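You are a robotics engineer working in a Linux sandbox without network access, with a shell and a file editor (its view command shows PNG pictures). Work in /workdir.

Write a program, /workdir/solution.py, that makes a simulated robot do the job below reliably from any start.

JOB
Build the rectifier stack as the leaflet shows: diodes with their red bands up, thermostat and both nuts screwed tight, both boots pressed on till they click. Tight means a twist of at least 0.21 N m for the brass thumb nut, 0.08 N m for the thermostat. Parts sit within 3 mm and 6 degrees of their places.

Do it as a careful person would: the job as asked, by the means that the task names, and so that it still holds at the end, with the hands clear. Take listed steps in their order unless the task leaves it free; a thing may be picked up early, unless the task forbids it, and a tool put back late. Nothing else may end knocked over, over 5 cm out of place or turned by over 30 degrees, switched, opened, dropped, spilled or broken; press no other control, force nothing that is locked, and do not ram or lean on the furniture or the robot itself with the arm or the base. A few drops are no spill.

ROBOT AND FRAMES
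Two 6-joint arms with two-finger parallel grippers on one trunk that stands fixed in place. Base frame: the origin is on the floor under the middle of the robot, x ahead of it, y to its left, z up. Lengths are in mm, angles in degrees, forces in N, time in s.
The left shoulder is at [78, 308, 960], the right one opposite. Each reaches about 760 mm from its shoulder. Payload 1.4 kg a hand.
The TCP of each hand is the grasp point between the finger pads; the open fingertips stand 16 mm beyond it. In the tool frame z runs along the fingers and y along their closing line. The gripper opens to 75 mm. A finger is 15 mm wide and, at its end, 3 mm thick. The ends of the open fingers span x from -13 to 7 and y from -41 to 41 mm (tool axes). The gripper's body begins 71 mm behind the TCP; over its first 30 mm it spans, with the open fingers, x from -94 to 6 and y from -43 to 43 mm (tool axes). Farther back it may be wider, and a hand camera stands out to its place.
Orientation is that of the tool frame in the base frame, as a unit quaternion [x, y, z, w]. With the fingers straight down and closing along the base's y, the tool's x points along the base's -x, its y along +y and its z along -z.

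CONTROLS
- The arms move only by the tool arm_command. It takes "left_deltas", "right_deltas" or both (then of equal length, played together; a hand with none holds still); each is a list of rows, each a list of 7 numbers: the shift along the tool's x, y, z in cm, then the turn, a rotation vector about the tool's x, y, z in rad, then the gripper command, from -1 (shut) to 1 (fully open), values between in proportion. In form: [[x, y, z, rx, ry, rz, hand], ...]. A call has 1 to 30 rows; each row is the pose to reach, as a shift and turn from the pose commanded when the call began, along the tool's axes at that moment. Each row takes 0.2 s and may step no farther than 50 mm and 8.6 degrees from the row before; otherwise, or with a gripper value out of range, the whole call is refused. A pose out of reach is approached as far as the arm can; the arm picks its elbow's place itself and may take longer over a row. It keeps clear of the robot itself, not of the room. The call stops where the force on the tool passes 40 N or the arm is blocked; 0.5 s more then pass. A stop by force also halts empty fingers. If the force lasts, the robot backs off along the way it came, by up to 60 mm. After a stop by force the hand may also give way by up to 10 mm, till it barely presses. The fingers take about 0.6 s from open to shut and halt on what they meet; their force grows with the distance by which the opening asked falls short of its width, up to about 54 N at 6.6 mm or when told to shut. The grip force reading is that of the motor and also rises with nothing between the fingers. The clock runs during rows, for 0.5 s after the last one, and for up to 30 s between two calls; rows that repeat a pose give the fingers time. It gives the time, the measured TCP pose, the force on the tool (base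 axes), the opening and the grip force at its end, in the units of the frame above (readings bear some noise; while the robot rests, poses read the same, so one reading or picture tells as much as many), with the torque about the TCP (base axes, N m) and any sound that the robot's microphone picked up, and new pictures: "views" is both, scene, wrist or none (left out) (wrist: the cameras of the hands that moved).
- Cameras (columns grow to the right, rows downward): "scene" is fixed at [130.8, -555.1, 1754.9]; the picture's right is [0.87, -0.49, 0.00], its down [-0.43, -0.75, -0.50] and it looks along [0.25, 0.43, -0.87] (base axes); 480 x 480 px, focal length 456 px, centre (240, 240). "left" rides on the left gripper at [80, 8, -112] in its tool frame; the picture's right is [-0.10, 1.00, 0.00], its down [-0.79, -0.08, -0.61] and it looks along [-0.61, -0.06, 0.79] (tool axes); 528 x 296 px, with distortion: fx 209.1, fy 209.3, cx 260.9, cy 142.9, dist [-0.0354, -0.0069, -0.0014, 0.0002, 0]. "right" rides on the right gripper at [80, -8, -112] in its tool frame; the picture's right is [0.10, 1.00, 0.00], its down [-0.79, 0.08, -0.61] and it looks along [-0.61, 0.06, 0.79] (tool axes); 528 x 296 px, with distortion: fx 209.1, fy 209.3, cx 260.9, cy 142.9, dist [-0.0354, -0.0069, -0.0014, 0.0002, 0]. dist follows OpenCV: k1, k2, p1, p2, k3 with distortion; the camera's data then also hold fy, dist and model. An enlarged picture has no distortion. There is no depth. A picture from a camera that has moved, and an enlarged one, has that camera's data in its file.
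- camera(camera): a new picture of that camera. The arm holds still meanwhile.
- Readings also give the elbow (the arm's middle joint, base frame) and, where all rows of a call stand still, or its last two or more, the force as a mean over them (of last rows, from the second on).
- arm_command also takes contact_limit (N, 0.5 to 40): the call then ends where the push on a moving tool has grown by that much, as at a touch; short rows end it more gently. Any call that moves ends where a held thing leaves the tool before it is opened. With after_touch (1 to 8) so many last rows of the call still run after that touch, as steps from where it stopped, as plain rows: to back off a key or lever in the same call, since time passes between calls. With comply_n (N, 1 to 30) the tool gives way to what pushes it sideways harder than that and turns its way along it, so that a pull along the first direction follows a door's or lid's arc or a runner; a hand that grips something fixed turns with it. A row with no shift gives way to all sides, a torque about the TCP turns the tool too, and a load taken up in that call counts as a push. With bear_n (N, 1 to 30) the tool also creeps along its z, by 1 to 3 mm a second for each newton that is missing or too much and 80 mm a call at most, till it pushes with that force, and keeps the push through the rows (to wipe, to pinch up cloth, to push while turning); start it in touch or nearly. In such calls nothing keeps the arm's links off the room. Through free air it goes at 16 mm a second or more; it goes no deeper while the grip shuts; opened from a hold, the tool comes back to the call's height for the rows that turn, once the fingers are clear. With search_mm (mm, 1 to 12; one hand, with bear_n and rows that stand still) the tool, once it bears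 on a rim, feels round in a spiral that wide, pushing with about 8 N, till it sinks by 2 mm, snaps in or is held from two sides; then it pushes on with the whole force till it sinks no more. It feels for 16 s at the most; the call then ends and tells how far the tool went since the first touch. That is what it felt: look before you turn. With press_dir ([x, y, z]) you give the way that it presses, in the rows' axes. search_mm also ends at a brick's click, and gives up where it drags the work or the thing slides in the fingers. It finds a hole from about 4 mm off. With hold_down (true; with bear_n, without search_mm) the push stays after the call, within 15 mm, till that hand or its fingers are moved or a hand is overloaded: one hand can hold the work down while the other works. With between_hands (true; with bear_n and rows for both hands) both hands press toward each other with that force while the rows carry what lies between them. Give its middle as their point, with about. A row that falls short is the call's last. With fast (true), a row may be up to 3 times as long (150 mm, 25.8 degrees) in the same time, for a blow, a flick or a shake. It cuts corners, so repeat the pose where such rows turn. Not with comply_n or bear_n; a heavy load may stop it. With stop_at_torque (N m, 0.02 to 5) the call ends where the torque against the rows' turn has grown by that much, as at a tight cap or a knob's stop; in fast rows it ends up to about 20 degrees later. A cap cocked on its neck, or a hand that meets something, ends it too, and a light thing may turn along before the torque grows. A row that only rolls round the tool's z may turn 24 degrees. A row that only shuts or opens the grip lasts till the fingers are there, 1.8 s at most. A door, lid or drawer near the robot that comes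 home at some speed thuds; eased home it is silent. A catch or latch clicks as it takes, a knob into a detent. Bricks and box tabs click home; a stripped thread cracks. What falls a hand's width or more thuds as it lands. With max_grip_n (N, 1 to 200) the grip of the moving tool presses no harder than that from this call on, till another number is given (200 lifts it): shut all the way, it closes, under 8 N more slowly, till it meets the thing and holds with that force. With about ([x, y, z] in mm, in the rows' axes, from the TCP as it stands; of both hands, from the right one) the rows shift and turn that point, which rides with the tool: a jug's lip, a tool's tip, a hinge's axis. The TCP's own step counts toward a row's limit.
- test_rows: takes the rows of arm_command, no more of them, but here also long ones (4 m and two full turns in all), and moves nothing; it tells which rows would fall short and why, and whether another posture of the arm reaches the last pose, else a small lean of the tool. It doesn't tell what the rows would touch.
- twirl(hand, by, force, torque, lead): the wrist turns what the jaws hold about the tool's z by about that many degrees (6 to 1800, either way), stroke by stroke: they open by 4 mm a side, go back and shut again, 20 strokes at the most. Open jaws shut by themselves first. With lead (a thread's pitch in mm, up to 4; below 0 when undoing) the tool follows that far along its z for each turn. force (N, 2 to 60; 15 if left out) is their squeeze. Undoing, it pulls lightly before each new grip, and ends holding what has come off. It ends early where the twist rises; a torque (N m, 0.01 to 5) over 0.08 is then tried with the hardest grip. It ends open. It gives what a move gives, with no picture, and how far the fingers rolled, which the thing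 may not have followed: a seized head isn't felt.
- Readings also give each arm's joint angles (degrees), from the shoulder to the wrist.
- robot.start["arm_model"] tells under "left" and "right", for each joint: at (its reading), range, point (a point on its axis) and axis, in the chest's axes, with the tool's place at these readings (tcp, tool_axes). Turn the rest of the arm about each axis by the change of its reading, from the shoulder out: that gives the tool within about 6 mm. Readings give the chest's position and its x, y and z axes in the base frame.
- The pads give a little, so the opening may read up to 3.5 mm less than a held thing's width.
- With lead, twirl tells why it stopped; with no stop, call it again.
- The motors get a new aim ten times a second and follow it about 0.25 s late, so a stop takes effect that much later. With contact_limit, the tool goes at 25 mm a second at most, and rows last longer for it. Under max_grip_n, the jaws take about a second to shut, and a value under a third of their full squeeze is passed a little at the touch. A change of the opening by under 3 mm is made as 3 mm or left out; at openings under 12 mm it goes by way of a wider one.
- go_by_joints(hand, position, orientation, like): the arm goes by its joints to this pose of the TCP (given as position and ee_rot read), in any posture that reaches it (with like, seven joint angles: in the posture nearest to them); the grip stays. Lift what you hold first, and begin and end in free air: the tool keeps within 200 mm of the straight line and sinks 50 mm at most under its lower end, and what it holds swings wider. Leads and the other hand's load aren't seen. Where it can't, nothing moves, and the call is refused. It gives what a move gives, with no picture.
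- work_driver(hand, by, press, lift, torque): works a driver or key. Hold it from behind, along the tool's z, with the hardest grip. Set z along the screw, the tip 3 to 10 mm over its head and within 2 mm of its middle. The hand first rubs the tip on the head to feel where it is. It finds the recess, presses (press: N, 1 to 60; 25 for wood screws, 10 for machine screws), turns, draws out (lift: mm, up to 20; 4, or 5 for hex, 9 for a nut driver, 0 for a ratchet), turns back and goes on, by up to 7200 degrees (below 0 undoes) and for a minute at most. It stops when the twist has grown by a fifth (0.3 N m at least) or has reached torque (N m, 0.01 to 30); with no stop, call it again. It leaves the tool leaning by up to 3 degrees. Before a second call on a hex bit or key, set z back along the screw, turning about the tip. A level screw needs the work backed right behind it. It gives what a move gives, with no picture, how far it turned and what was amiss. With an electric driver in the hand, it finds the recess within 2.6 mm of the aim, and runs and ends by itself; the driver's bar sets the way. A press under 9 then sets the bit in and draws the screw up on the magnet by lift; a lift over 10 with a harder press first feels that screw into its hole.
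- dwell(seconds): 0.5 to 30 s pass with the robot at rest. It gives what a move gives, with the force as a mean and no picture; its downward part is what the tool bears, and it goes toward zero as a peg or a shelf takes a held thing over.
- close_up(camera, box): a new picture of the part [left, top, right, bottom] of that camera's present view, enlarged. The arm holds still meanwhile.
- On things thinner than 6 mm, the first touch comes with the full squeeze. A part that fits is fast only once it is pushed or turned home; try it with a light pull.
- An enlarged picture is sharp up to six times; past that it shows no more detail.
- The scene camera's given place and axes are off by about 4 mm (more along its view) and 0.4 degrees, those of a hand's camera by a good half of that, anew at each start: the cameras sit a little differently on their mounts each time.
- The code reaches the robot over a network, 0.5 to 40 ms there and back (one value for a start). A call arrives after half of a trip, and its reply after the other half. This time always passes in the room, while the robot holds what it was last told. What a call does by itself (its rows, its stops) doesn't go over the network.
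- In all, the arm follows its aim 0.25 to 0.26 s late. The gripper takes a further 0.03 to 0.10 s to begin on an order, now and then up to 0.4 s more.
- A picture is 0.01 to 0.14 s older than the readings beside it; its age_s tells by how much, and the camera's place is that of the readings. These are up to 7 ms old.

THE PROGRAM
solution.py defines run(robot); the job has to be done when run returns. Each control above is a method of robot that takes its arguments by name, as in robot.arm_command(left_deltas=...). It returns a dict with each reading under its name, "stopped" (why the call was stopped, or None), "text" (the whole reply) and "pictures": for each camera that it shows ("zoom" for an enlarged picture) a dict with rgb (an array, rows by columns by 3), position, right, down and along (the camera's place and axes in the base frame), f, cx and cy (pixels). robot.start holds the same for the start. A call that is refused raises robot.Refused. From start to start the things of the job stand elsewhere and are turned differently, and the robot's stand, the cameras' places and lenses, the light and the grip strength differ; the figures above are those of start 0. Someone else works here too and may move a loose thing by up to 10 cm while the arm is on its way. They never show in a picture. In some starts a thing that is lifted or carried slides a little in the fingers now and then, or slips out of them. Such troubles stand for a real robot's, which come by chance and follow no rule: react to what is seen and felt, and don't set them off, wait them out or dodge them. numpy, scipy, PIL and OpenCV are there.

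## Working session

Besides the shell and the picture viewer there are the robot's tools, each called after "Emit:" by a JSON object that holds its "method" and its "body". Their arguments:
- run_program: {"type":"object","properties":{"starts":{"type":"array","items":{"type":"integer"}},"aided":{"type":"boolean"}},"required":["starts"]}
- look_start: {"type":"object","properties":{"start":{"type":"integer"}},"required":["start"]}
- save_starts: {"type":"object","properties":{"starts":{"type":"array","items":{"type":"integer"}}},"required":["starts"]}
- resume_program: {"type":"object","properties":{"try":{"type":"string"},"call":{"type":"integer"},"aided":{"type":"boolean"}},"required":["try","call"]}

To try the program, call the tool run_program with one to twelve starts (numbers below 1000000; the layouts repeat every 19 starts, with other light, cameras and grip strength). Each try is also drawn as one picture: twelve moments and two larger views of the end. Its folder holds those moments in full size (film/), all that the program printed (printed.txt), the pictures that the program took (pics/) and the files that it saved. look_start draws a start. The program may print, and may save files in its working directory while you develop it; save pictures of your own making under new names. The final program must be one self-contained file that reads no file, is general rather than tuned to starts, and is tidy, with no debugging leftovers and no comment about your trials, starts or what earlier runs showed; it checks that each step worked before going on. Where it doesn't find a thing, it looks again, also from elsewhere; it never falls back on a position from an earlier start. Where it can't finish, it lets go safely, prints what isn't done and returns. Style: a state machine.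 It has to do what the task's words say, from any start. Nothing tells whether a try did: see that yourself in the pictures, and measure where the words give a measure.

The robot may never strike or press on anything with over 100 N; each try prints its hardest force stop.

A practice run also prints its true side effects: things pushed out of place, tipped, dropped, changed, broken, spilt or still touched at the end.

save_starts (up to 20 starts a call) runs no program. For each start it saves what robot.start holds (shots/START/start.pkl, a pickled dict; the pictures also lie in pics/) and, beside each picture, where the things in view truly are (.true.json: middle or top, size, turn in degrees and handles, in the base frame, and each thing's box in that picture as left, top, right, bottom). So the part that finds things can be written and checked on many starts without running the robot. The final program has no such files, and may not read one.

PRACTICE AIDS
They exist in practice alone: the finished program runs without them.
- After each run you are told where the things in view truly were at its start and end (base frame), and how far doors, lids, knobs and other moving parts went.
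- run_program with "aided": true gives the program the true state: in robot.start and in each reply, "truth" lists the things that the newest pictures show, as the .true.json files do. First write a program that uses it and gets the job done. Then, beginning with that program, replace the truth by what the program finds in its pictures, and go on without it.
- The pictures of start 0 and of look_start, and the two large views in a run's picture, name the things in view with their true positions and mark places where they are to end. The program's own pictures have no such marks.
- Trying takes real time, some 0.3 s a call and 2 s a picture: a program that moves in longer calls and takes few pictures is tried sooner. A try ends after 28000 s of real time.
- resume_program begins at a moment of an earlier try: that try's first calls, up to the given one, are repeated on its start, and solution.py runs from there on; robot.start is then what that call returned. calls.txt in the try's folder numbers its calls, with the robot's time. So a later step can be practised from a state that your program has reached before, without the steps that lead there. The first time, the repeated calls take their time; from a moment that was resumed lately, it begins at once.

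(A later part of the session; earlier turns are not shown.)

```bash
cd /workdir/dev; cat parts.py; sed -n 1,330p find.py | head -340
```

```text
# ------------------------------------------------------------------- the parts
# Each part's frame has its origin at the middle of its underside, z up as it is built in.

PLATE_Z = 45.0
STUD_X = 97.0
STUD_TOP = 110.0
PIN_Y = -53.0
TAB_X, POST_Y, POST_TOP = 56.0, -78.0, 20.0
DIODE_PITCH = 53.0
REST_Z, RIB_X, RAIL_X = 12.0, 25.8, 60.0
FIN_END, FIN_PITCH = 66.0, 9.923


def circle(r, z, n=8, x=0.0, y=0.0):
    a = (np.arange(n) + 0.5) * 2 * np.pi / n
    return np.c_[x + r * np.cos(a), y + r * np.sin(a), np.full(n, float(z))]


def grid(xs, ys, z):
    return np.array([(x, y, z) for x in xs for y in ys], float)


def base_shape():
    s = Shape().loop(rect(-119.3, 119.3, -69.3, 69.3), PLATE_Z).block(-120, 120, -70, 70, 0, PLATE_Z)
    s.lines += [((x, -70, 0), (x, 70, 0)) for x in (-120, 120)]
    for side in (-1, 1):
        s.drum(side * STUD_X, 0, 4, PLATE_Z, STUD_TOP - 1, rims=(0,)).ring(side * STUD_X, 0, STUD_TOP, 3)
        s.loop(rect(side * 88 - 10, side * 88 + 10, -63, -43), PLATE_Z)
    return s.drum(0, PIN_Y, 2, PLATE_Z, PLATE_Z + 7.6)


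def strip_shape(half, thick):
    s = Shape().block(-113, 113, -half, half, 0, thick)
    return s.ring(-STUD_X, 0, thick, 7.5).ring(STUD_X, 0, thick, 7.5)


def bar_shape(x):
    edge = [(-113, -25), (x - 15, -25), (x - 15, -92), (x + 15, -92), (x + 15, -25), (113, -25), (113, 25), (-113, 25)]
    s = strip_shape(25, 4).slab(edge, 0, 4).block(x - 15, x + 15, -92, -25, 0, 4)
    s.lines += [((x - 15, y, 4), (x + 15, y, 4)) for y in (-34, -56)]
    return s.drum(x, POST_Y, 4, 4, POST_TOP - 1, rims=(0,)).ring(x, POST_Y, POST_TOP, 3.1)


def locator_shape():
    s = strip_shape(27, 6).slab(rect(-113, 113, -27, 27), 0, 6)
    for k in (-1, 0, 1):
        s.ring(k * DIODE_PITCH, 0, 6, 21.5)
    return s


def cooler_shape():
    s = strip_shape(27, 9.8).slab(rect(-113, 113, -27, 27), 0, 9.8).block(-FIN_END, FIN_END, -27, 27, 9.8, 36)
    s.lines += [((x, y, 9.8), (x, y, 36)) for x in (-FIN_END, FIN_END) for y in (-27, 27)]
    s.lines += [((x, -27, 9.8), (x, 27, 9.8)) for x in (-FIN_END, FIN_END)]
    for x in FIN_PITCH * np.arange(14) - FIN_END:
        s.loop(rect(x, x + 3, -27, 27), 36)
    return s


def tube_shape(radius, height, bore, bevel=0.25):
    return Shape().drum(0, 0, radius, bevel, height - bevel).ring(0, 0, height - bevel, bore).ring(0, 0, bevel, bore)


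def collar_shape():
    return Shape().drum(0, 0, 14, 0.33, 7.67).ring(0, 0, 8, 5).ring(0, 0, 0, 5)


def diode_shape():
    return Shape().drum(0, 0, 21, 1.2, 19).ring(0, 0, 20, 16.3)


def nut_shape():
    return Shape().drum(0, 0, 14.35, 4.2, 13.8).drum(0, 0, 9, 0, 4.2, rims=(0,)).ring(0, 0, 13.8, 4.35).ring(0, 0, 0, 4.35)


def boot_shape():
    return Shape().drum(0, 0, 9.5, 0, 20).drum(0, 0, 7, 20, 23, rims=(1,)).ring(0, 0, 0, 5.3)


def thermostat_shape():
    return Shape().drum(0, 0, 11, 9, 20).drum(0, 0, 10, 20, 21, rims=(1,)).drum(0, 0, 8.6, 0, 9, rims=(0,)).ring(0, 0, 0, 2.6) \
        .block(-5, 5, -5, 5, 21, 27)


def washer_rest_shape():
    s = Shape().block(-42, 42, -15, 15, 0, 3.5)
    for x in (-RIB_X, RIB_X):
        s.block(x - 4, x + 4, -15, 15, 3.5, REST_Z)
    return s


def bar_rest_shape():
    s = Shape().block(-RAIL_X, RAIL_X, -5.6, 5.6, 0, 5.5)
    s.lines += [((6 - RAIL_X, y, z), (RAIL_X - 6, y, z)) for y in (-5.6, 5.6) for z in (0, 5.5)]
    for x in (-RAIL_X, RAIL_X):
        s.block(x - 5.6, x + 5.6, -61, 61, 0, 11.5).slab(rect(x - 5.6, x + 5.6, -61, 61), 0, 11.5)
    return s


class Look:
    """How a part shows from above in one way of lying: coloured marks, and a halo of the ground's colour round them."""

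    def __init__(self, marks, halo, rest=None, turns=1, tilt=1.0, lift=1.5, ground='green'):
        self.marks, self.halo, self.ground = marks, np.asarray(halo, float), ground
        self.rest = np.eye(4) if rest is None else rest
        self.turns, self.tilt, self.lift = turns, tilt, lift


class Kind:
    """A sort of part. Long parts have no radius; round ones have tints, the colours that they show from any side."""

    def __init__(self, name, count, shape, height, radius, looks, tints=()):
        self.name, self.count, self.shape, self.height, self.radius = name, count, shape, height, radius
        self.looks, self.tints = looks, tints


def raised(z):
    return pose(None, (0, 0, z))


def on_side(radius, height):
    """The pose of a round part that lies with its top toward x."""
    return pose(rot_y(np.pi / 2), (-height / 2, 0, radius))


def flat_looks(marks, halo, rest, turns, tilt, lift):
    """The looks of a flat part on its rest of that height, and on the table."""
    return [Look([(colour, pts + z * UP) for colour, pts in marks], halo + z * UP, raised(z), turns, t, l, 'bed')
            for z, t, l in ((rest, tilt, lift), (0, 4, 1.5))]


def strip_halo(z):
    return np.r_[grid((-95, -30, 0, 30, 95), (-39, 39), z), grid((-126, 126), (-14, 14), z)]


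def bar_kind(name, x, band):
    marks = [('copper', grid(np.linspace(-105, 105, 7), (-17, 17), 4)), ('copper', grid((x - 8, x + 8), (-65, -86), 4)),
             (band, grid((x - 7, x + 7), (-42, -50), 4))]
    return Kind(name, 1, bar_shape(x), 4, None, flat_looks(marks, strip_halo(4), 10, 60, 7, 6))


def boot_kind(colour):
    lying = Look([(colour, grid((-7, 0, 7), (-4, 4), 12))], circle(21, 9, 12), on_side(9.5, 23), 8)
    upright = Look([(colour, circle(4, 22, 6))], circle(19, 18, 12))
    return Kind(colour + ' boot', 1, boot_shape(), 23, 9.5, [lying, upright], (colour,))


BASE = Kind('lower heat sink', 1, base_shape(), PLATE_Z, None, [Look(
    [('grey', grid(np.linspace(-105, 105, 6), (-25, 15, 55), PLATE_Z)), ('grey', grid((-50, -17, 17, 50), (-55,), PLATE_Z))],
    np.r_[grid((-90, -30, 30, 90), (-92, 92), PLATE_Z), grid((-142, 142), (-45, 0, 45), PLATE_Z)], None, 48)])
LOWER_BAR = bar_kind('lower bar', -TAB_X, 'blue')
UPPER_BAR = bar_kind('upper bar', TAB_X, 'red')
LOCATOR = Kind('locator', 1, locator_shape(), 6, None, flat_looks(
    [('red', grid((-106, -84, -27, 27, 84, 106), (-19, 19), 6))], strip_halo(6), REST_Z, 60, 3, 5))
COOLER = Kind('upper heat sink', 1, cooler_shape(), 36, None, [Look(
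    [('black', grid((-55, -18, 18, 55), (-18, 0, 18), 30)), ('black', grid((-106, -84, 84, 106), (-17, 17), 8))],
    np.r_[grid((-45, 0, 45), (-62, 62), 18), grid((-100, 100), (-41, 41), 8), grid((-127, 127), (-14, 14), 8)], None, 60)])
DIODE = Kind('diode', 3, diode_shape(), 20, 21, [Look(
    [('red', circle(18, 20, 12)), ('pale', circle(8, 20))], circle(33, 20, 12))], ('red', 'pale', 'black'))
SLEEVE = Kind('sleeve', 2, tube_shape(7, 36, 4.4), 36, 7, [
    Look([('white', circle(5.4, 36)), ('pale', np.r_[circle(2, 14, 3), circle(2, 26, 3)])], circle(15, 36, 12)),
    Look([('white', grid((-13, -4, 4, 13), (-2, 2), 12))], np.r_[grid((-12, 0, 12), (-14, 14), 8), grid((-26, 26), (0,), 8)],
         on_side(7, 36), 16)], ('pale',))
COLLAR = Kind('collar', 2, collar_shape(), 8, 14, [Look([('purple', circle(9.5, 8))], circle(23, 8, 12))], ('purple',))
WASHER = Kind('washer', 2, tube_shape(12, 3, 5.1, 0), 3, 12,
              flat_looks([('steel', circle(8.5, 3))], circle(19, 3, 12), REST_Z, 1, 2, 2), ('steel',))
NUT = Kind('nut', 2, nut_shape(), 14, 14.5, [Look([('brass', circle(9.5, 14))], circle(24, 14, 12))], ('brass',))
THERMOSTAT = Kind('thermostat', 1, thermostat_shape(), 20, 11, [
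    Look([('orange', grid((2, 7), (-6, 0, 6), 14))], circle(24, 10, 12), on_side(11, 20), 12, 6),
    Look([('orange', circle(7, 18))], circle(21, 18, 12))], ('orange', 'copper'))
WASHER_REST = Kind('washer rest', 1, washer_rest_shape(), REST_Z, None, [])
BAR_REST = Kind('bar rest', 1, bar_rest_shape(), REST_Z, None, [Look(
    [('wood', np.r_[grid((-RAIL_X, RAIL_X), np.linspace(-55, 55, 6), 10), grid((-40, -20, 0, 20, 40), (0,), 6)])],
    grid((-80, -40, 40, 80), (-50, -22, 22, 50), 6), None, 60)])
BLUE_BOOT, RED_BOOT = boot_kind('blue'), boot_kind('red')
LOOSE_KINDS = (LOWER_BAR, UPPER_BAR, LOCATOR, COOLER, DIODE, COLLAR, NUT, THERMOSTAT, BLUE_BOOT, RED_BOOT, WASHER, SLEEVE)


# --------------------------------------------------------------- finding parts

MAP_LOW, MAP_HIGH, MAP_CELL = np.array([140.0, -860.0]), np.array([900.0, 860.0]), 4.0


def colour_map(view, colour):
    """How well each pixel has the named colour, from 0 to 1."""
    if colour not in view.colours:
        h, s, v = cv2.split(cv2.cvtColor(view.smooth * view.arm.balance / 255, cv2.COLOR_RGB2HSV))

        def hue(middle, half, fade=5):
            return ramp(np.abs((h - middle + 180) % 360 - 180), half + fade, half)

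        def white():
            size = int(view.f / 12) | 1
            low = v * (1 - s)
            return ramp(s, 0.34, 0.22) * ramp(cv2.morphologyEx(low, cv2.MORPH_TOPHAT, np.ones((size, size))), 0.07, 0.25)

        match = {
            'green': lambda: hue(140, 25, 20) * ramp(s, 0.1, 0.25),
            'red': lambda: hue(1, 11) * ramp(s, 0.2, 0.36),
            'copper': lambda: np.maximum(hue(26, 9) * ramp(s, 0.4, 0.55), hue(42, 22) * ramp(v, 0.88, 0.96)),
            'orange': lambda: hue(25, 10) * ramp(s, 0.55, 0.68),
            'brass': lambda: hue(50, 13) * ramp(s + ramp(v, 0.85, 1) * 0.25, 0.25, 0.4),
            'blue': lambda: hue(222, 15, 10) * ramp(s, 0.35, 0.48),
            'purple': lambda: hue(273, 18, 10) * ramp(s, 0.18, 0.32),
            'steel': lambda: np.maximum(hue(228, 25, 25) * ramp(s, 0.55, 0.42), ramp(s, 0.28, 0.16)) * ramp(v, 0.08, 0.15),
            'grey': lambda: ramp(s, 0.24, 0.14) * ramp(v, 0.25, 0.38),
            'pale': lambda: ramp(s, 0.36, 0.22) * ramp(v, 0.15, 0.28),
            'black': lambda: ramp(v, 0.42, 0.28) * ramp(v * s, 0.12, 0.07),
            'mat': lambda: np.maximum(colour_map(view, 'green'), ramp(v, 0.62, 0.72) * ramp(s, 0.3, 0.2)),
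            'wood': lambda: hue(22, 11) * ramp(s, 0.3, 0.45),
            'bed': lambda: np.maximum(colour_map(view, 'green'), colour_map(view, 'wood')),
            'white': white,
        }[colour]()
        view.colours[colour] = np.uint8(255 * match + 0.5)
    return view.colours[colour] * np.float32(1 / 255)


class Chart:
    """A map from above of the table, or of a floor higher up, made of some views."""

    def __init__(self, views, low, high, cell, others=(), floor=TABLE_Z):
        self.views, self.low, self.cell, self.floor = views, np.asarray(low, float), cell, floor
        self.size = tuple(int(n) for n in np.ceil((np.asarray(high) - self.low) / cell))
        self.layers = {}
        coarse = (self.size[0] // 3 + 1, self.size[1] // 3 + 1)
        xs, ys = ((np.arange(n) + 0.5) * full / n * cell for n, full in zip(coarse, self.size))
        pts = np.stack([*np.meshgrid(xs + low[0], ys + low[1]), np.full(coarse[::-1], floor + 12)], -1).reshape(-1, 3)
        self.weights = []
        for view in views:
            ray = pts - view.eye
            distance = np.linalg.norm(ray, axis=1)
            weight = np.maximum(-ray[:, 2] / distance, 0) ** 3 * (min(view.f, 400) / distance) ** 2
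            for shape, T in others:
                weight[shape.hides(apply(inv(T), view.eye), apply(inv(T), pts), 3.0)] = 0
            self.weights.append(cv2.resize(weight.reshape(coarse[::-1]).astype(np.float32), self.size))

    def warp(self, view, image, z):
        K = np.array([[view.f, 0, view.centre[0]], [0, view.f, view.centre[1]], [0, 0, 1]])
        H = K @ view.T[:3, :3].T @ np.c_[(self.cell, 0, 0), (0, self.cell, 0), np.r_[self.low, self.floor + z] - view.eye]
        front = H[2, 0] * np.arange(self.size[0]) + H[2, 1] * np.arange(self.size[1])[:, None] + H[2, 2] > 30
        return cv2.warpPerspective(image, H, self.size, flags=cv2.INTER_LINEAR | cv2.WARP_INVERSE_MAP) * front

    def layer(self, colour, z):
        """The share of the views that show the colour at that height; None gives their total weight."""
        key = (colour, 4 * round(z / 4))
        if key not in self.layers:
            total = np.zeros(self.size[::-1], np.float32)
            for view, weight in zip(self.views, self.weights):
                clear = (~view.blocked).astype(np.float32)
                total += weight * self.warp(view, clear * colour_map(view, colour) if colour else clear, key[1])
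            self.layers[key] = total if colour is None else total / (self.layer(None, z) + 1e-3)
        return self.layers[key]

    def share(self, colour, marks):
        """For each cell, the mean of the colour over the marks laid out from that cell."""
        pad = int(np.abs(marks[:, :2]).max() / self.cell) + 2
        total, padded = 0, {}
        for x, y, z in marks:
            if z not in padded:
                padded[z] = np.pad(self.layer(colour, z), pad)
            i, j = pad + round(y / self.cell), pad + round(x / self.cell)
            total = total + padded[z][i:i + self.size[1], j:j + self.size[0]]
        return total / len(marks)

    def candidates(self, look, count):
        """Where on the table the look matches best: (score, pose of the look's frame)."""
        best, best_turn = np.zeros(self.size[::-1], np.float32), np.zeros(self.size[::-1])
        for turn in np.arange(look.turns) * 2 * np.pi / look.turns:
            R = rot_z(turn).T
            score = look_score(look, lambda colour, marks: self.share(colour, marks @ R), self.floor)
            best_turn[score > best] = turn
            best = np.maximum(best, score)
        best = cv2.GaussianBlur(best, (0, 0), 0.8)
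        span = int(0.8 * np.linalg.norm(look.halo[:, :2], axis=1).min() / self.cell)
        tops = np.argwhere((best >= cv2.dilate(best, np.ones((2 * span + 1,) * 2))) & (best > 0.1))
        tops = tops[np.argsort(-best[tops[:, 0], tops[:, 1]])[:count]]
        return [(best[i, j], pose(rot_z(best_turn[i, j]), np.r_[self.low + self.cell * np.array([j, i]), self.floor]))
                for i, j in tops]


def look_score(look, share, floor):
    """A look's match from 0 to 1, given a measure of each colour over marks."""
    core = sum(np.sqrt(share(colour, marks) + 1e-4) for colour, marks in look.marks) / len(look.marks)
    ground = 0.5 + 0.5 * share(look.ground, look.halo) if floor < TABLE_Z + 25 else 0.9
    return core ** 2 * (1 - share(look.marks[0][0], look.halo)) * ground


class Thing:
    """One part and where it is taken to be."""

    def __init__(self, kind, T, quality=0.0):
        self.kind, self.T, self.quality = kind, T, quality
        self.built, self.place, self.turned = False, None, 0.0

    @property
    def lying(self):
        return self.T[2, 2] < 0.7

    @property
    def on_rib(self):
        return self.kind is WASHER and abs(self.T[2, 3] - TABLE_Z - REST_Z) < 5

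    @property
    def middle(self):
        return apply(self.T, [0, 0, self.kind.height / 2])

    @property
    def look(self):
        return min(self.kind.looks, key=lambda look: abs(look.rest[2, 2] - self.T[2, 2]))

    @property
    def corners(self):
        return apply(self.T, np.vstack(self.kind.shape.hulls()))

    def beside(self, pts):
        """How far points are from the part as seen from above."""
        if self.kind.radius:
            size = np.hypot(self.kind.radius, self.kind.height / 2) if self.lying else self.kind.radius
            return np.linalg.norm(pts[..., :2] - self.middle[:2], axis=-1) - size
        local = apply(inv(self.T), pts * (1, 1, 0) + self.T[2, 3] * UP)
        return self.kind.shape.distance(local * (1, 1, 0) + 2 * UP)

    def clearance(self, pts):
        """How far points are from the part and from the space under it."""
        local = apply(inv(self.T), pts)
        if self.kind.radius is None:
            local[..., 2] = np.maximum(local[..., 2], 2)
        return self.kind.shape.distance(local)


def settled(kind, T):
    """The same pose with a round part's spin taken out."""
    if kind.radius is None:
        return T
    axis = T[:3, 2]
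    x = np.array([1.0, 0, 0]) if abs(axis[2]) > 0.7 else -UP
    x = unit(x - axis * (x @ axis))
    return pose(np.c_[x, np.cross(axis, x), axis], T[:3, 3])


def rested(kind, T, eye):
    """A fitted pose put onto what the part lies on, and how far above that the camera has it.

    A picture tells least of a small part's distance, so a steep line of sight takes up most of the difference.
    """
    low = Thing(kind, T).corners[:, 2].min() - TABLE_Z
    rise = min((low - floor for floor in (0, PLATE_Z) + (REST_Z,) * (kind is WASHER)), key=abs)
    if low > 0 and (abs(rise) > 5 or kind.radius is None):
        return settled(kind, T), 0.0
    ray = unit(T[:3, 3] - eye)
    slide = -rise * ray[2] * ray * bool(kind.radius)
    return settled(kind, shifted(T, slide - (rise + slide[2]) * UP)), rise + slide[2]


def colour_score(views, look, T, others=()):
    """How well the views show the look's colours on a part at pose T."""
    frame = T @ inv(look.rest)

    def share(colour, marks):
        pts, values = apply(frame, marks), [0.4]
        for view in views:
            ok = view.shows(pts) & ~hidden(view.eye, pts, others)
            values += list(view.sample(view.project(pts)[0], colour_map(view, colour))[ok])
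        return np.average(values, weights=[0.5] + [1] * (len(values) - 1))

    return look_score(look, share, frame[2, 3])


def tint_weight(views, kind, others, T):
    """From a half to 1, as the views show the tints of a part at pose T."""
    if not kind.tints:
        return 1.0
    pts, values = apply(T, np.vstack([circle(0.7 * kind.radius, z * kind.height) for z in (0.3, 0.6, 0.9)])), [0.15]
    for view in views:
        px = view.project(pts)[0]
        tinted = np.max([view.sample(px, colour_map(view, colour)) for colour in kind.tints], 0)
        values += list(tinted[view.shows(pts) & ~hidden(view.eye, pts, others)])
    return 0.5 + 0.5 * ramp(np.mean(values), 0.03, 0.28)


def covered(view, shape, T):
    """The pixels that a shape's solids cover."""
    cover = np.zeros((view.height, view.width), np.uint8)
    for hull in shape.hulls():
        px, depth = view.project(apply(T, hull))
        if depth.min() > 15:
            cv2.fillConvexPoly(cover, cv2.convexHull(np.clip(16 * px, -1e5, 1e5).round().astype(np.int32)), 1, shift=4)
    return cover > 0


def locate_part(views, kind, guess, sigma, pivot=None, others=(), reach=25, **options):
    """Like locate, with the part's tints. As one fin looks like the next, the heat sink is also tried whole fins farther."""
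    trust = partial(tint_weight, views, kind, others)
    fit = locate(views, kind.shape, guess, sigma, pivot, others, reach, trust=trust, **options)
    if kind is not COOLER or fit.share < 0.3 or sigma[0] < 1:
        return fit

    def worth(f):
        black = sum((colour_map(view, 'black') - 0.5)[covered(view, kind.shape, f.T) & ~view.blocked].sum() for view in views)
        return (f.share - 0.4) * f.count + black / 5

    guesses = [fit.T @ pose(None, (k * FIN_PITCH, 0, 0)) for k in range(-2, 3)]
    return max((refine(views, kind.shape, T, (1,) * 6, fit.pivot, others, reaches=(2, 2)) for T in guesses), key=worth)


def best_views(views, pts, others, count):
    """The views that show the points largest and from above."""
    def worth(view):
        ray = pts.mean(0) - view.eye
        seen = (view.shows(pts) & ~hidden(view.eye, pts, others)).mean()
        return seen ** 2 * view.f / np.linalg.norm(ray) * np.sqrt(max(-unit(ray)[2], 0))

    ranked = sorted(((worth(view), k) for k, view in enumerate(views)), reverse=True)
    return [views[k] for w, k in ranked[:count] if w > 0.3 * ranked[0][0]]


def fit_thing(views, kind, look, frame, others, shift=5.0, turns=(0,)):
    """Fit a part that rests near `frame` in the look's way, from each of the turns about the vertical."""
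    pts = apply(frame, np.vstack([look.halo * (0.7, 0.7, 1)] + [marks for _, marks in look.marks]))
    views = best_views(views, pts, others, 4)
    if not views:
        return None
    pivot = apply(frame @ look.rest, [0, 0, kind.height / 2])
    spin = 15 if look.rest[2, 2] < 0.5 else 4
    sigma = [shift, shift, look.lift + 1, look.tilt, look.tilt, spin]
    reach = int(np.clip(1.6 * shift * views[0].f / np.linalg.norm(pivot - views[0].eye), 4, 60))
    fits = [locate_part(views, kind, frame @ pose(rot_z(np.radians(turn))) @ look.rest, sigma, pivot, others, reach, tries=2)
            for turn in turns]
    fit = max(fits, key=lambda f: f.merit)
    T = rested(kind, fit.T, views[0].eye)[0]
    return Thing(kind, T, np.sqrt(max(fit.merit, 0) * colour_score(views, look, T, others)))


def overlaps(thing, others):
    inner = thing.middle + np.r_[circle(0.5 * (thing.kind.radius or 20), 0, 4), [[0, 0, 0]]]
    return any((other.beside(inner) < 2).mean() > 0.5 for other in others if other.kind is not WASHER_REST
               and thing.middle[2] < max(other.middle[2] + other.kind.height / 2, TABLE_Z + 40))


def find_things(views, wanted, known, areas, on_mat, lenience):
    """Find the wanted parts ({kind: how many}) beside the known ones, in areas given by two corners and a floor."""
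    found = []
    tall = [(thing.kind.shape, thing.T) for thing in known if thing.kind is BASE or thing.built]
    for long_parts in (True, False):
        kinds = [kind for kind, count in wanted.items() if count and (kind.radius is None) == long_parts]
        options = []
        for low, high, floor in areas if kinds else ():
            chart = Chart(views, low, high, 4 if long_parts else 2.5, tall, floor)
            for kind, look in ((kind, look) for kind in kinds for look in kind.looks):
                frames = [frame for score, frame in chart.candidates(look, 20) if score > 0.2 and on_mat(frame[:3, 3])
                          and not overlaps(Thing(kind, frame @ look.rest), known + found)]
                turns = (0, 60, 120, 180, 240, 300) if look.rest[2, 2] < 0.5 else (0,)
                count = wanted[kind] + (4 if kind is WASHER or lenience[kind] else 2)
                things = [fit_thing(views, kind, look, frame, tall, turns=turns) for frame in frames[:count]]
                least = 0.42 if floor == TABLE_Z else 0.68 if kind in (BLUE_BOOT, RED_BOOT) else 0.52
                options += [thing for thing in things if thing and thing.quality > least - lenience[kind]]
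        for thing in sorted(options, key=lambda thing: -thing.quality - 0.1 * thing.on_rib):
            if sum(other.kind is thing.kind for other in found) < wanted[thing.kind] and not overlaps(thing, known + found):
                found.append(thing)
    return found


def find_bar_rest(views, bar):
    """The pose of the rest under a bar, from views in which the parts are blocked out; None if there is none."""
    if apply(bar.T, grid((-113, 113), (-25, 25), 0))[:, 2].max() < TABLE_Z + 6:
        return None
    look, cover = BAR_REST.looks[0], [(bar.kind.shape, bar.T)]
    frames = Chart(views, bar.middle[:2] - 230, bar.middle[:2] + 230, 4).candidates(look, 4)
    rests = [fit_thing(views, BAR_REST, look, frame, cover, 8, (0, -8, 8)) for _, frame in frames]
    rest = max(filter(None, rests), key=lambda rest: rest.quality, default=None)
    return rest.T if rest and rest.quality > 0.35 else None


def levelled(T, point=(0, 0, PLATE_Z)):
    """The base's pose stood flat on the table, with one of its points kept in place as seen from above."""
    R = rot_z(np.arctan2(T[1, 0], T[0, 0]))
    return pose(R, np.r_[(apply(T, point) - R @ point)[:2], TABLE_Z])


def find_base(views, others=()):
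    """The base's pose from views of the table, which may be some centimetres off; None if it doesn't show."""
    chart, best = Chart(views, MAP_LOW, MAP_HIGH, 6), (0.42, None)
    labels = (('blue', circle(8, PLATE_Z, 8, -88, -53)), ('red', circle(8, PLATE_Z, 8, 88, -53)))
    for _, frame in chart.candidates(BASE.looks[0], 3):
        for view in best_views(views, apply(frame, BASE.looks[0].halo), (), 3):
            for T in (frame, frame @ pose(rot_z(np.pi))):
                top = apply(T, [0, 0, PLATE_Z])
                reach = 40 * view.f / np.linalg.norm(top - view.eye)
                fit = locate([view], BASE.shape, T, (25, 25, 15, 4, 4, 6), top, others, reach, (-12, -6, 0, 6, 12))
                seen = np.mean([view.sample(view.project(apply(fit.T, pts))[0], colour_map(view, colour)).mean()
                                for colour, pts in labels])
                best = max(best, (fit.merit * (0.6 + 0.4 * seen), fit.T), key=lambda entry: entry[0])
        if best[0] > 0.55:
            break
    return None if best[1] is None else levelled(best[1])


def white_balance(views, base):
    """The gains that make the base's bare top grey."""
    pts = apply(base, grid((-60, -20, 20, 60), (-25, 15, 55), PLATE_Z))
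    colours = np.vstack([view.sample(view.project(pts)[0])[view.shows(pts)] for view in views])
    colours = colours[colours.max(1) < 240] + 1
    if len(colours) < 5:
        return np.ones(3, np.float32)
    return (1 / np.median(colours / colours.mean(1, keepdims=True), 0)).astype(np.float32)
```

```bash
cd /workdir; ls -d runs/063* runs/062* | head -30; d=$(ls -d runs/063*347*); ls $d | head; head -5 $d/calls.txt; wc -l $d/calls.txt; cat $d/printed.txt | head -20; grep -ic "stop\|thud" $d/calls.txt
```

```text
runs/062_start332
runs/062_start333
runs/062_start334
runs/062_start335
runs/062_start336
runs/062_start337
runs/062_start338
runs/062_start339
runs/062_start340
runs/062_start341
runs/063_start342
runs/063_start343
runs/063_start344
runs/063_start345
runs/063_start346
runs/063_start347
runs/063_start348
runs/063_start349
runs/063_start350
runs/063_start351
calls.txt
film
film.png
pics
printed.txt
solution.py
1 3.4 s arm_command
2 6.7 s arm_command
3 7.5 s go_by_joints
4 9.4 s arm_command
5 9.4 s close_up
770 runs/063_start347/calls.txt
The rectifier stack is built.
0
```

```bash
cd /workdir/dev; cat trace.py; cat off.py; cat mk.sh; cat sum.sh; sed -n 1,185p arm.py
```

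```text
import pickle, time, io, os, sys, traceback
G=globals(); OUT=open('trace.txt','w'); SNAPS={}; CALLS=[0]
def fmt(v):
    if isinstance(v,(np.ndarray,list,tuple)): return '['+' '.join(fmt(x) for x in v)+']'
    if isinstance(v,(float,np.floating)): return ('%.2f' if abs(v)<1 else '%.1f')%v
    return str(v)
def TR(*x): OUT.write(' '.join(map(fmt,x))+'\n'); OUT.flush()
def extra(r):
    t=r['text']
    if 'chest axes' not in t: return ''
    m=' SHORT'+t[t.index('out of reach')+44:].split('\n')[0][:110] if 'out of reach' in t else ''
    t=t[t.index('chest axes'):]; return m+'|'.join(l for l in t[t.index(']]')+2:].split('\n') if l and not l.startswith('stops so far'))[:200]
class Logged:
    def __init__(s,r): s._r=r; s.start=r.start; s.Refused=r.Refused; s.log=[]
    def __getattr__(s,n):
        f=getattr(s._r,n)
        def g(**k):
            try: r=f(**k)
            except s.Refused as e: TR('   REFUSED',n,str(e)[:200]); raise
            CALLS[0]+=1; s.log.append((CALLS[0],n,k,{a:b for a,b in r.items() if a!='pictures'})); return r
        return g
NAMED={id(v):k for k,v in list(G.items()) if isinstance(v,(Kind,Grip)) or isinstance(v,type) and v.__module__==Kind.__module__}
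for _k,_gs in GRIPS.items():
    for _i,_g in enumerate(_gs): NAMED[id(_g)]='GRIPS[%s][%d]'%(NAMED[id(_k)],_i)
class PK(pickle.Pickler):
    def persistent_id(s,o): return 'ROBOT' if isinstance(o,Logged) else NAMED.get(id(o))
class UPK(pickle.Unpickler):
    def persistent_load(s,n): return eval(n,G)
def snap(job):
    b=io.BytesIO(); v,job.views=job.views,[]; m=job.scene.open_mat
    if m is not None: job.scene.open_mat=SNAPS.setdefault(('mat',id(m)),m) is m and id(m)
    o=job.scene.off_mat
    if o is not None: job.scene.off_mat=SNAPS.setdefault(('mat',id(o)),o) is o and id(o)
    f=job.scene.off_leaflet
    if f is not None: job.scene.off_leaflet=SNAPS.setdefault(('mat',id(f)),f) is f and id(f)
    keep=[(a,a.reply,a.lens) for a in job.arms]
    for a in job.arms: a.reply={k:x for k,x in a.reply.items() if k!='pictures'}; a.lens=dict(a.lens,rgb=None)
    PK(b).dump(job); job.views=v; job.scene.open_mat=m; job.scene.off_mat=o; job.scene.off_leaflet=f
    for a,r,l in keep: a.reply,a.lens=r,l
    return b.getvalue()
def unsnap(S,key):
    job=UPK(io.BytesIO(S[key])).load()
    if job.scene.open_mat is not None: job.scene.open_mat=S[('mat',job.scene.open_mat)]
    o=getattr(job.scene,'off_mat',0)
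    if o is not None: job.scene.off_mat=S[('mat',o)] if o else np.full((430,190),-99.)
    f=getattr(job.scene,'off_leaflet',0)
    if f is not None: job.scene.off_leaflet=S[('mat',f)] if f else np.full((430,190),999.)
    job.map_stale=getattr(job,'map_stale',False); job.laid=getattr(job,'laid',False); job.scene.rest_places=getattr(job.scene,'rest_places',{})
    for a in job.arms: a.lens['rgb']=np.zeros((296,528,3),'u1'); a.shunned=getattr(a,'shunned',[])
    return job
def short(T): return T[:3,3].round().astype(int).tolist()
def lean_of(T): return int(np.degrees(np.arccos(-np.clip(T[2,2],-1,1)))*np.sign(-T[2,0]))
_step=Job.step
def step(job,state):
    SNAPS[(CALLS[0],state.name)]=snap(job); t=time.process_time()
    TR(CALLS[0],state.name,job.part.kind.name if job.part and state.name not in('SURVEY','CHOOSE_PART','TOW','SITE_BASE') else '')
    REST_AT=state is State.PUT_BACK and ([[short(r.T),[round(v) for v in apart(r.T,job.place)]] for r in job.scene.of(BAR_REST)].__repr__())
    nxt=_step(job,state); m=job.move
    if REST_AT: TR('   rest',REST_AT)
    if state in (State.PLAN,State.PUT_BACK) and nxt is State.INSPECT: TR('   move',m.purpose,m.arm.hand,'lean',lean_of(m.tool),'w',m.grip.width,'cost',m.cost,'from',short(job.part.T),'r',int(reaches(job.part.middle)[m.arm.hand=='right']),'lying'*bool(job.part.lying),'to',short(m.target))
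    if state is State.SURVEY: TR('   found',' '.join('%s%s%.2f'%(t.kind.name.replace(' ','')[:6],short(t.T)[:2],t.quality) for t in job.scene.things).replace(', ',','),'MISSING',[k.name for k in LOOSE_KINDS if len(job.scene.of(k))<k.count])
    if state is State.SITE_BASE: TR('   base',short(job.scene.base.T),np.degrees(np.arctan2(*job.scene.base.T[1::-1,0])),job.pull)
    if state is State.SEARCH and job.part: TR('   at',short(job.part.T),'lying'*bool(job.part.lying),job.part.quality)
    if nxt in(State.RECOVER,State.FINISH) and job.steps: TR('   TROUBLE',job.trouble)
    if time.process_time()-t>8: TR('   cpu',time.process_time()-t)
    return nxt
Job.step=step
_seat=Job.look_at_seat
def look_at_seat(job,arm,h):
    r=_seat(job,arm,h); f=r[0]; goal=job.goal
    TR('   CHECK',f.merit,f.count,(inv(goal)@f.T)[:3,3],r[1]-job.rise,np.degrees(np.arccos(min(f.T[2,2],1))),'' if r[1]<job.rise+3 and r[2]<3.5 else 'NOT'); return r
Job.look_at_seat=look_at_seat
_play=Arm.play
def play(a,commands,openings=None,**o):
    st=_play(a,commands,openings,**o); fr=sys._getframe(1); chain=[]
    while fr and fr.f_code.co_name!='step': chain.append(fr.f_code.co_name); fr=fr.f_back
    e=extra(a.reply)
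    if e or not {'swing','follow_route'}&set(chain):
        TR('   .',CALLS[0],a.hand[0],[c for c in chain if c not in('run','line','play','sink')][0],'z',a.tool[2,3],'lag',a.read()[:3,3]-commands[-1][:3,3],np.degrees(rotvec(a.read()[:3,:3]@commands[-1][:3,:3].T)).round(1).tolist(),'F',np.round(a.reply[a.hand+'_force']).astype(int),'tq',a.torque[2],'gap',a.gap,e)
    return st
Arm.play=play
_anchor=Arm.anchor
def anchor(a):
    d=a.adrift; c=a.commanded; _anchor(a)
    if d: TR('   . anchor',CALLS[0],'was',a.commanded[:3,3]-c[:3,3],'now',a.read()[:3,3]-a.commanded[:3,3],extra(a.reply))
Arm.anchor=anchor
_locate=locate
def overlay(views,shape,T,others,name):
    ims=[]
    for v in views[:2]:
        k=2; im=cv2.resize(v.rgb,None,fx=k,fy=k,interpolation=cv2.INTER_CUBIC)
        for u,w in (visible_edges(v,shape,T,others)[1]+.5)*k-.5: cv2.circle(im,(int(u*16),int(w*16)),20,(255,255,0),-1,cv2.LINE_AA,4)
        ims.append(im)
    cv2.imwrite(name,np.hstack(ims)[...,::-1],[cv2.IMWRITE_JPEG_QUALITY,80])
def locate(views,shape,guess,sigma,pivot=None,others=(),*a,**k):
    f=_locate(views,shape,guess,sigma,pivot,others,*a,**k); fr=sys._getframe(1); who=fr.f_code.co_name
    while who in('<genexpr>','locate_part'): fr=fr.f_back; who=fr.f_code.co_name
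    if who not in('<listcomp>','fit_thing','find_base'):
        p=guess[:3,3] if pivot is None else pivot
        key=(CALLS[0],who); best=BEST.get(key,-9); BEST[key]=max(best,f.merit)
        if f.merit>best:
            TR('   ~',CALLS[0],who,'%.2f/%.2f n%d'%(f.merit,f.share,f.count),'d',apply(f.T@inv(guess),p)-p,'r',np.degrees(rotvec(f.T[:3,:3]@guess[:3,:3].T)))
            if who!='calibrate': overlay(views,shape,f.T,others,'o%04d_%s.jpg'%key)
    return f
BEST={}
def run(robot):
    global ROBOT
    ROBOT=robot=Logged(robot); t0=time.process_time()
    try:
        if RESUME:
            S=pickle.load(open('/workdir/runs/%s/snaps.pkl'%RESUME[0],'rb')); job=unsnap(S,RESUME[1:]); CALLS[0]=RESUME[1]
            for a in job.arms:
                old=a.read(); a.reply=robot.start if a.hand+'_position' in robot.start else a.reply
                TR('resume',a.hand,*apart(old,a.read()))
            if 'experiment' in G: experiment(job)
            else: job.run(State[RESUME[2]])
        else: Job(robot).run()
    except Exception: TR(traceback.format_exc()); print(traceback.format_exc()[-600:])
    finally:
        pickle.dump(SNAPS,open('snaps.pkl','wb')); pickle.dump(robot.log,open('log.pkl','wb')); TR('END',CALLS[0],'cpu',time.process_time()-t0)
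# offline helpers: job=get('026_start5',335,'INSPECT')
import sys; sys.path.insert(0,"/workdir/dev"); from dv import *
os.chdir('/tmp'); sys.path.insert(0,'/workdir/dev')
exec(compile(''.join(open('/workdir/dev/%s.py'%n).read() for n in 'kin fit parts hand arm calviews find plan job trace'.split()),'sol','exec'),globals())
ROBOT=None
def get(run,call,state): return unsnap(pickle.load(open('/workdir/runs/%s/snaps.pkl'%run,'rb')),(call,state))
_C={}
def runinfo(run):
    if run not in _C:
        d='/workdir/runs/'+run; L=pickle.load(open(d+'/log.pkl','rb')); fs=sorted(glob.glob(d+'/pics/*_zoom.png'),key=lambda f:int(os.path.basename(f).split('_')[0]))
        cs=[(n,k['camera']) for n,name,k,r in L if name=='close_up']; fs=fs[-len(cs):]
        _C[run]=(dict((n,(f,h)) for (n,h),f in zip(cs,fs)),L,pickle.load(open(d+'/snaps.pkl','rb')))
    return _C[run]
def before(run,call):
    S=runinfo(run)[2]; ks=[k for k in S if k[0]!='mat' and k[0]<call]; return unsnap(S,ks[-1])
def pic(run,call,job=None,grow=1.5):
    P,L,S=runinfo(run); f,h=P[call]; job=job or before(run,call); arm=[a for a in job.arms if a.hand==h][0]
    shot=json.load(open(f[:-4]+'.json')); shot['rgb']=cv2.imread(f)[...,::-1]
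    arm.reply=[r for n,name,k,r in L if n<call and name!='close_up' and h+'_finger_gap' in r][-1]
    u,_,vt=np.linalg.svd(np.c_[shot['right'],shot['down'],shot['along']]); read=pose(u@vt,shot['position'])@inv(arm.model.mount)
    v=View(shot,arm.model.camera(read)); v.read,v.arm=read,arm; v.blocked=hand_mask(v,v.T@arm.model.fingers,arm.gap,grow); return v
def show(items,cols=2,scale=.62):
    fs=[]
    for i,(v,shape,T,*o) in enumerate(items): overlay([v],shape,T,o[0] if o else (),'/tmp/s%d.jpg'%i); fs.append('/tmp/s%d.jpg'%i)
    os.system('python3 /workdir/dev/sheet.py %d %f %s'%(cols,scale,' '.join(fs)))
#!/bin/bash
# mk.sh            -> traced solution;  mk.sh RUN CALL STATE -> traced, resuming;  mk.sh final -> plain
cd /workdir/dev; F="kin.py fit.py parts.py hand.py calviews.py arm.py find.py plan.py job.py"
if [ "$1" = final ]; then cat $F > ../solution.py; exit; fi
cat $F trace.py > ../solution.py
if [ -n "$1" ]; then echo "RESUME=('$(basename /workdir/runs/$1*)',$2,'$3')" >> ../solution.py; else echo "RESUME=None" >> ../solution.py; fi
#!/bin/bash
# one line per built part: the states that are out of the ordinary
for d in /workdir/runs/$1; do echo "== $(basename $d)"; python3 - $d $2 <<'P'
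import sys,re
cur=[]; last=None; taps=0; part=''; allp=len(sys.argv)>2
def flush(n):
    global cur,taps
    if taps>(2 if part.split()[-1:] in(['bar'],['locator'],['sink']) else 1): cur.append('taps%d'%taps)
    if cur: print(' ',n,part+':',*cur)
    cur=[]; taps=0
for l in open(sys.argv[1]+'/trace.txt'):
    w=l.split()
    if not w: continue
    if w[0].isdigit():
        n,st=w[0],w[1]
        if st=='CHOOSE_PART' and last=='VERIFY': flush(n)
        if w[2:]: part=' '.join(w[2:])
        if st in('SURVEY','RECOVER','FIND_BASE') and int(n)>95 or st in('TOW','RAKE') or st=='SEARCH' and last not in('DRAG','RAKE'): cur.append(n+st[:5])
        elif st=='PLAN' and last in('INSPECT','GRASP','VERIFY'): cur.append(n+last[:4]+'x')
        last=st
    elif w[0]=='.' and ('stopped' in l and 'torque' not in l or 'heard' in l and 'snap' not in l): cur.append(w[1]+w[3][:5]+':'+l[l.index('stopped' if 'stopped' in l else 'heard'):].split(':')[1][:22].strip())
    elif w[0]=='.' and len(w)>3 and w[3]=='insert': taps+=1
    elif w[0]=='move' and w[1] not in('build','rake'): cur.append(n+w[1][:3])
    elif w[0] in('TROUBLE','REFUSED','Traceback') and w[1]!='None': cur.append('!'+' '.join(w[1:])[:70])
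    elif w[0]=='found' and not l.strip().endswith('[]'): cur.append(l[l.index('MISSING'):].strip())
    elif w[0]=='CHECK':
        v=[float(x) for x in re.findall(r'-?[\d.]+',l)]
        if allp or v[0]<.45 or abs(v[5])>2.5 or "NOT" in l: cur.append('CHECK'+' '.join(w[1:]))
    elif w[0]=='END': flush(''); print(' ',l.strip())
P
done


# ---------------------------------------------------------------------- an arm

SWING_REACH = 470.0


class Trouble(Exception):
    """Something went other than planned, and the state at hand can't mend it."""


class Arm:
    """One arm. Its methods take true poses of the fingers."""

    def __init__(self, robot, hand):
        self.robot, self.hand, self.side = robot, hand, SIDE[hand]
        self.model = ArmModel(hand)
        self.reply = robot.start
        self.commanded = self.read()
        self.opening = self.gap
        self.adrift = False
        self.hold = None
        self.lags, self.shunned = [], []
        self.lens = robot.start['pictures'][hand]
        self.balance = np.ones(3, np.float32)

    def read(self):
        R = Rotation.from_quat(self.reply[self.hand + '_ee_rot']).as_matrix()
        return pose(R, self.reply[self.hand + '_position'])

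    @property
    def gap(self):
        return float(self.reply[self.hand + '_finger_gap'])

    @property
    def force(self):
        return np.array(self.reply[self.hand + '_force'], float)

    @property
    def torque(self):
        return np.array(self.reply[self.hand + '_wrist_torque'], float)

    @property
    def tool(self):
        return self.model.tool(self.read())

    @property
    def aim(self):
        return self.model.tool(self.commanded)

    def play(self, commands, openings=None, **options):
        """One call with these poses (as the motors read them); gives why it stopped, if it did."""
        openings = [self.opening] * len(commands) if openings is None else openings
        back = inv(self.commanded)
        rows = []
        for T, opening in zip(commands, openings):
            D = back @ T
            grip = np.clip(2 * opening / FULL_GAP - 1, -1, 1)
            rows.append([float(v) for v in (*D[:3, 3] / 10, *rotvec(D[:3, :3]), grip)])
        self.reply = self.robot.arm_command(**{self.hand + '_deltas': rows}, **options)
        self.opening = openings[-1]
        stopped, short = self.reply['stopped'], 'out of reach' in self.reply['text']
        if short and max(np.divide(apart(self.read(), commands[-1]), (9, 4))) > 1:
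            stopped = stopped or 'the pose is out of reach'
        self.commanded = self.read() if stopped else commands[-1]
        self.adrift |= bool(stopped or short)
        if stopped and 'left the tool' in stopped:
            raise Trouble('a part slipped out of the fingers')
        return stopped

    def anchor(self):
        """In free air, set the command anew where a call has shifted it by an unknown amount."""
        if self.adrift:
            T = self.read()
            try:
                self.reply = self.robot.go_by_joints(hand=self.hand, position=T[:3, 3].tolist(),
                                                     orientation=Rotation.from_matrix(T[:3, :3]).as_quat().tolist(),
                                                     like=list(self.reply[self.hand + '_joint angles']))
            except self.robot.Refused:
                return
            self.commanded, self.adrift = T, False

    def settle(self):
        """Give a stretched arm the time to stop swaying."""
        if solve_arm(self.hand, self.commanded)[2] < SWAYING_ELBOW:
            self.reply = self.robot.dwell(seconds=0.7)

    def heard(self, sound):
        return any(line.startswith('heard') and sound in line for line in self.reply['text'].split('\n'))

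    def run(self, commands, **options):
        """Play any number of rows, split where they step too far."""
        rows, last = [], self.commanded
        for T in commands:
            d, a = apart(last, T)
            pieces = int(max(np.ceil(d / 48), np.ceil(a / 8.3), 1))
            rows += [blend(last, T, (k + 1) / pieces) for k in range(pieces)]
            last = T
        while rows:
            count = next((k for k, T in enumerate(rows[:30]) if apart(self.commanded, T)[1] > 160), 30)
            stopped = self.play(rows[:count], **options)
            if stopped:
                return stopped
            rows = rows[count:]
        return None

    def rows(self, tools, step):
        """Commands that pass through the tool poses at an even pace, easing in and out, and with no rush of the elbow."""
        bends = np.degrees(np.abs(np.diff(solve_arm(self.hand, self.model.flange(np.array(tools)))[:, 2])))
        cost = np.cumsum([0] + [max(d / step, a / min(7.0, step / 2), bend / 10, 1e-6)
                                for bend, (d, a) in zip(bends, map(apart, tools, tools[1:]))])
        n = int(np.ceil(cost[-1]))
        marks = np.linspace(0, 1, n + 1)[1:] if n < 3 else np.r_[0.4, np.linspace(1.2, n - 0.2, n), n + 0.6, n + 1] / (n + 1)
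        places = np.minimum(np.interp(marks * cost[-1], cost, np.arange(len(tools))), len(tools) - 1 - 1e-9)
        return [self.model.command(blend(tools[int(k)], tools[int(k) + 1], k % 1)) for k in places]

    def arc(self, tool, count=16):
        """The tool poses on the way to a pose: each joint turns evenly, but the arm swings round only while drawn in."""
        q0, q1 = solve_arm(self.hand, self.commanded), solve_arm(self.hand, self.model.command(tool))
        r0, r1 = (reach(self.hand, T[:3, 3]) for T in (self.aim, tool))
        share = np.clip((SWING_REACH - min(r0, r1)) / (abs(r1 - r0) + 1), 0.3, 1) if abs(q1[0] - q0[0]) > 0.15 else 1
        shares = np.linspace(np.zeros(6), np.ones(6), count)
        shares[:, 0] = ramp(shares[:, 0], 0, share) if r1 > r0 else ramp(shares[:, 0], 1 - share, 1)
        return np.array([self.model.tool(arm_chain(self.hand, q)[2]) for q in (q0 + shares * (q1 - q0))[:-1]] + [tool])

    def over(self, tool, height):
        """The pose above another, and as little ahead of it as the robot's platform asks for."""
        options = shifted(tool, height * UP + np.outer(np.arange(0, 13, 2), AHEAD))
        return options[np.argmax(self.model.slack(options, self.opening) > 1)]

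    def swing(self, tool, step=40.0):
        self.anchor()
        return self.run(self.rows(self.arc(tool), step))

    def line(self, tool, step=20.0, **options):
        """Go straight to a pose."""
        return self.run(self.rows([self.aim, tool], step), **options)

    def rise(self, height, step=12.0):
        return self.line(self.over(self.aim, height), step)

    def note_lag(self):
        """In free air, note how far the fingers have come to rest from their aim."""
        tool, aim = self.tool, self.aim
        self.lags = self.lags[-3:] + [np.r_[tool[:3, 3] - aim[:3, 3], rotvec(tool[:3, :3] @ aim[:3, :3].T)]]

    def toward(self, tool):
        """The aim that puts the fingers at a pose if they trail it as they have lately."""
        return twist(tool, -np.mean(self.lags, 0), tool[:3, 3])

    def grip(self, opening, **options):
        """Move the fingers and wait for them."""
        self.play([self.commanded] * 3, [opening] * 3, **options)
        return self.gap

    def picture(self, points=None, margin=12.0, grow=1.5):
        """A view enlarged to the given points and a margin (mm) round them; else of all above the gripper."""
        height, width = self.lens['rgb'].shape[:2]
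        centre, f = np.array([self.lens['cx'], self.lens['cy']]), self.lens['f']
        low, high = centre + f * np.array([-0.93, -0.68]), centre + f * np.array([0.93, 0.36])
        if points is not None:
            c = apply(inv(self.model.camera(self.read())), points)
            depth = np.maximum(c[:, 2:], 30)
            xy = np.clip(c[:, :2] / depth, -1.3, 1.3)
            px = centre + f * xy * (1 + self.lens['dist'][0] * (xy ** 2).sum(1, keepdims=True))
            low, high = (np.clip(v, 0, (width, centre[1] + 0.4 * f)) for v in
                         ((px - f * margin / depth).min(0), (px + f * margin / depth).max(0)))
        size = np.array([width, height], float)
        half = size * np.clip(((high - low) / size).max(), 1 / 5.5, 1) / 2
        middle = np.clip((low + high) / 2, half, size - half)
        box = [float(v) for v in (*(middle - half), *(middle + half))]
        shot = self.robot.close_up(camera=self.hand, box=box)['pictures']['zoom']
        u, _, vt = np.linalg.svd(np.c_[shot['right'], shot['down'], shot['along']])
        read = pose(u @ vt, shot['position']) @ inv(self.model.mount)
        view = View(shot, self.model.camera(read))
        view.read, view.arm = read, self
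        view.blocked = hand_mask(view, view.T @ self.model.fingers, self.gap, grow)
        return view


def polar_pose(hand, azimuth, radius, z, lean=0.0, turn=0.0):
    """A tool pose by its bearing (degrees, outward positive) and distance from the arm's axis."""
    a = np.radians(azimuth) * SIDE[hand]
    p = arm_base(hand) + radius * np.array([np.cos(a), np.sin(a), 0])
    return pose(tool_rot(a + np.radians(turn), np.radians(lean)), (p[0], p[1], z))
```

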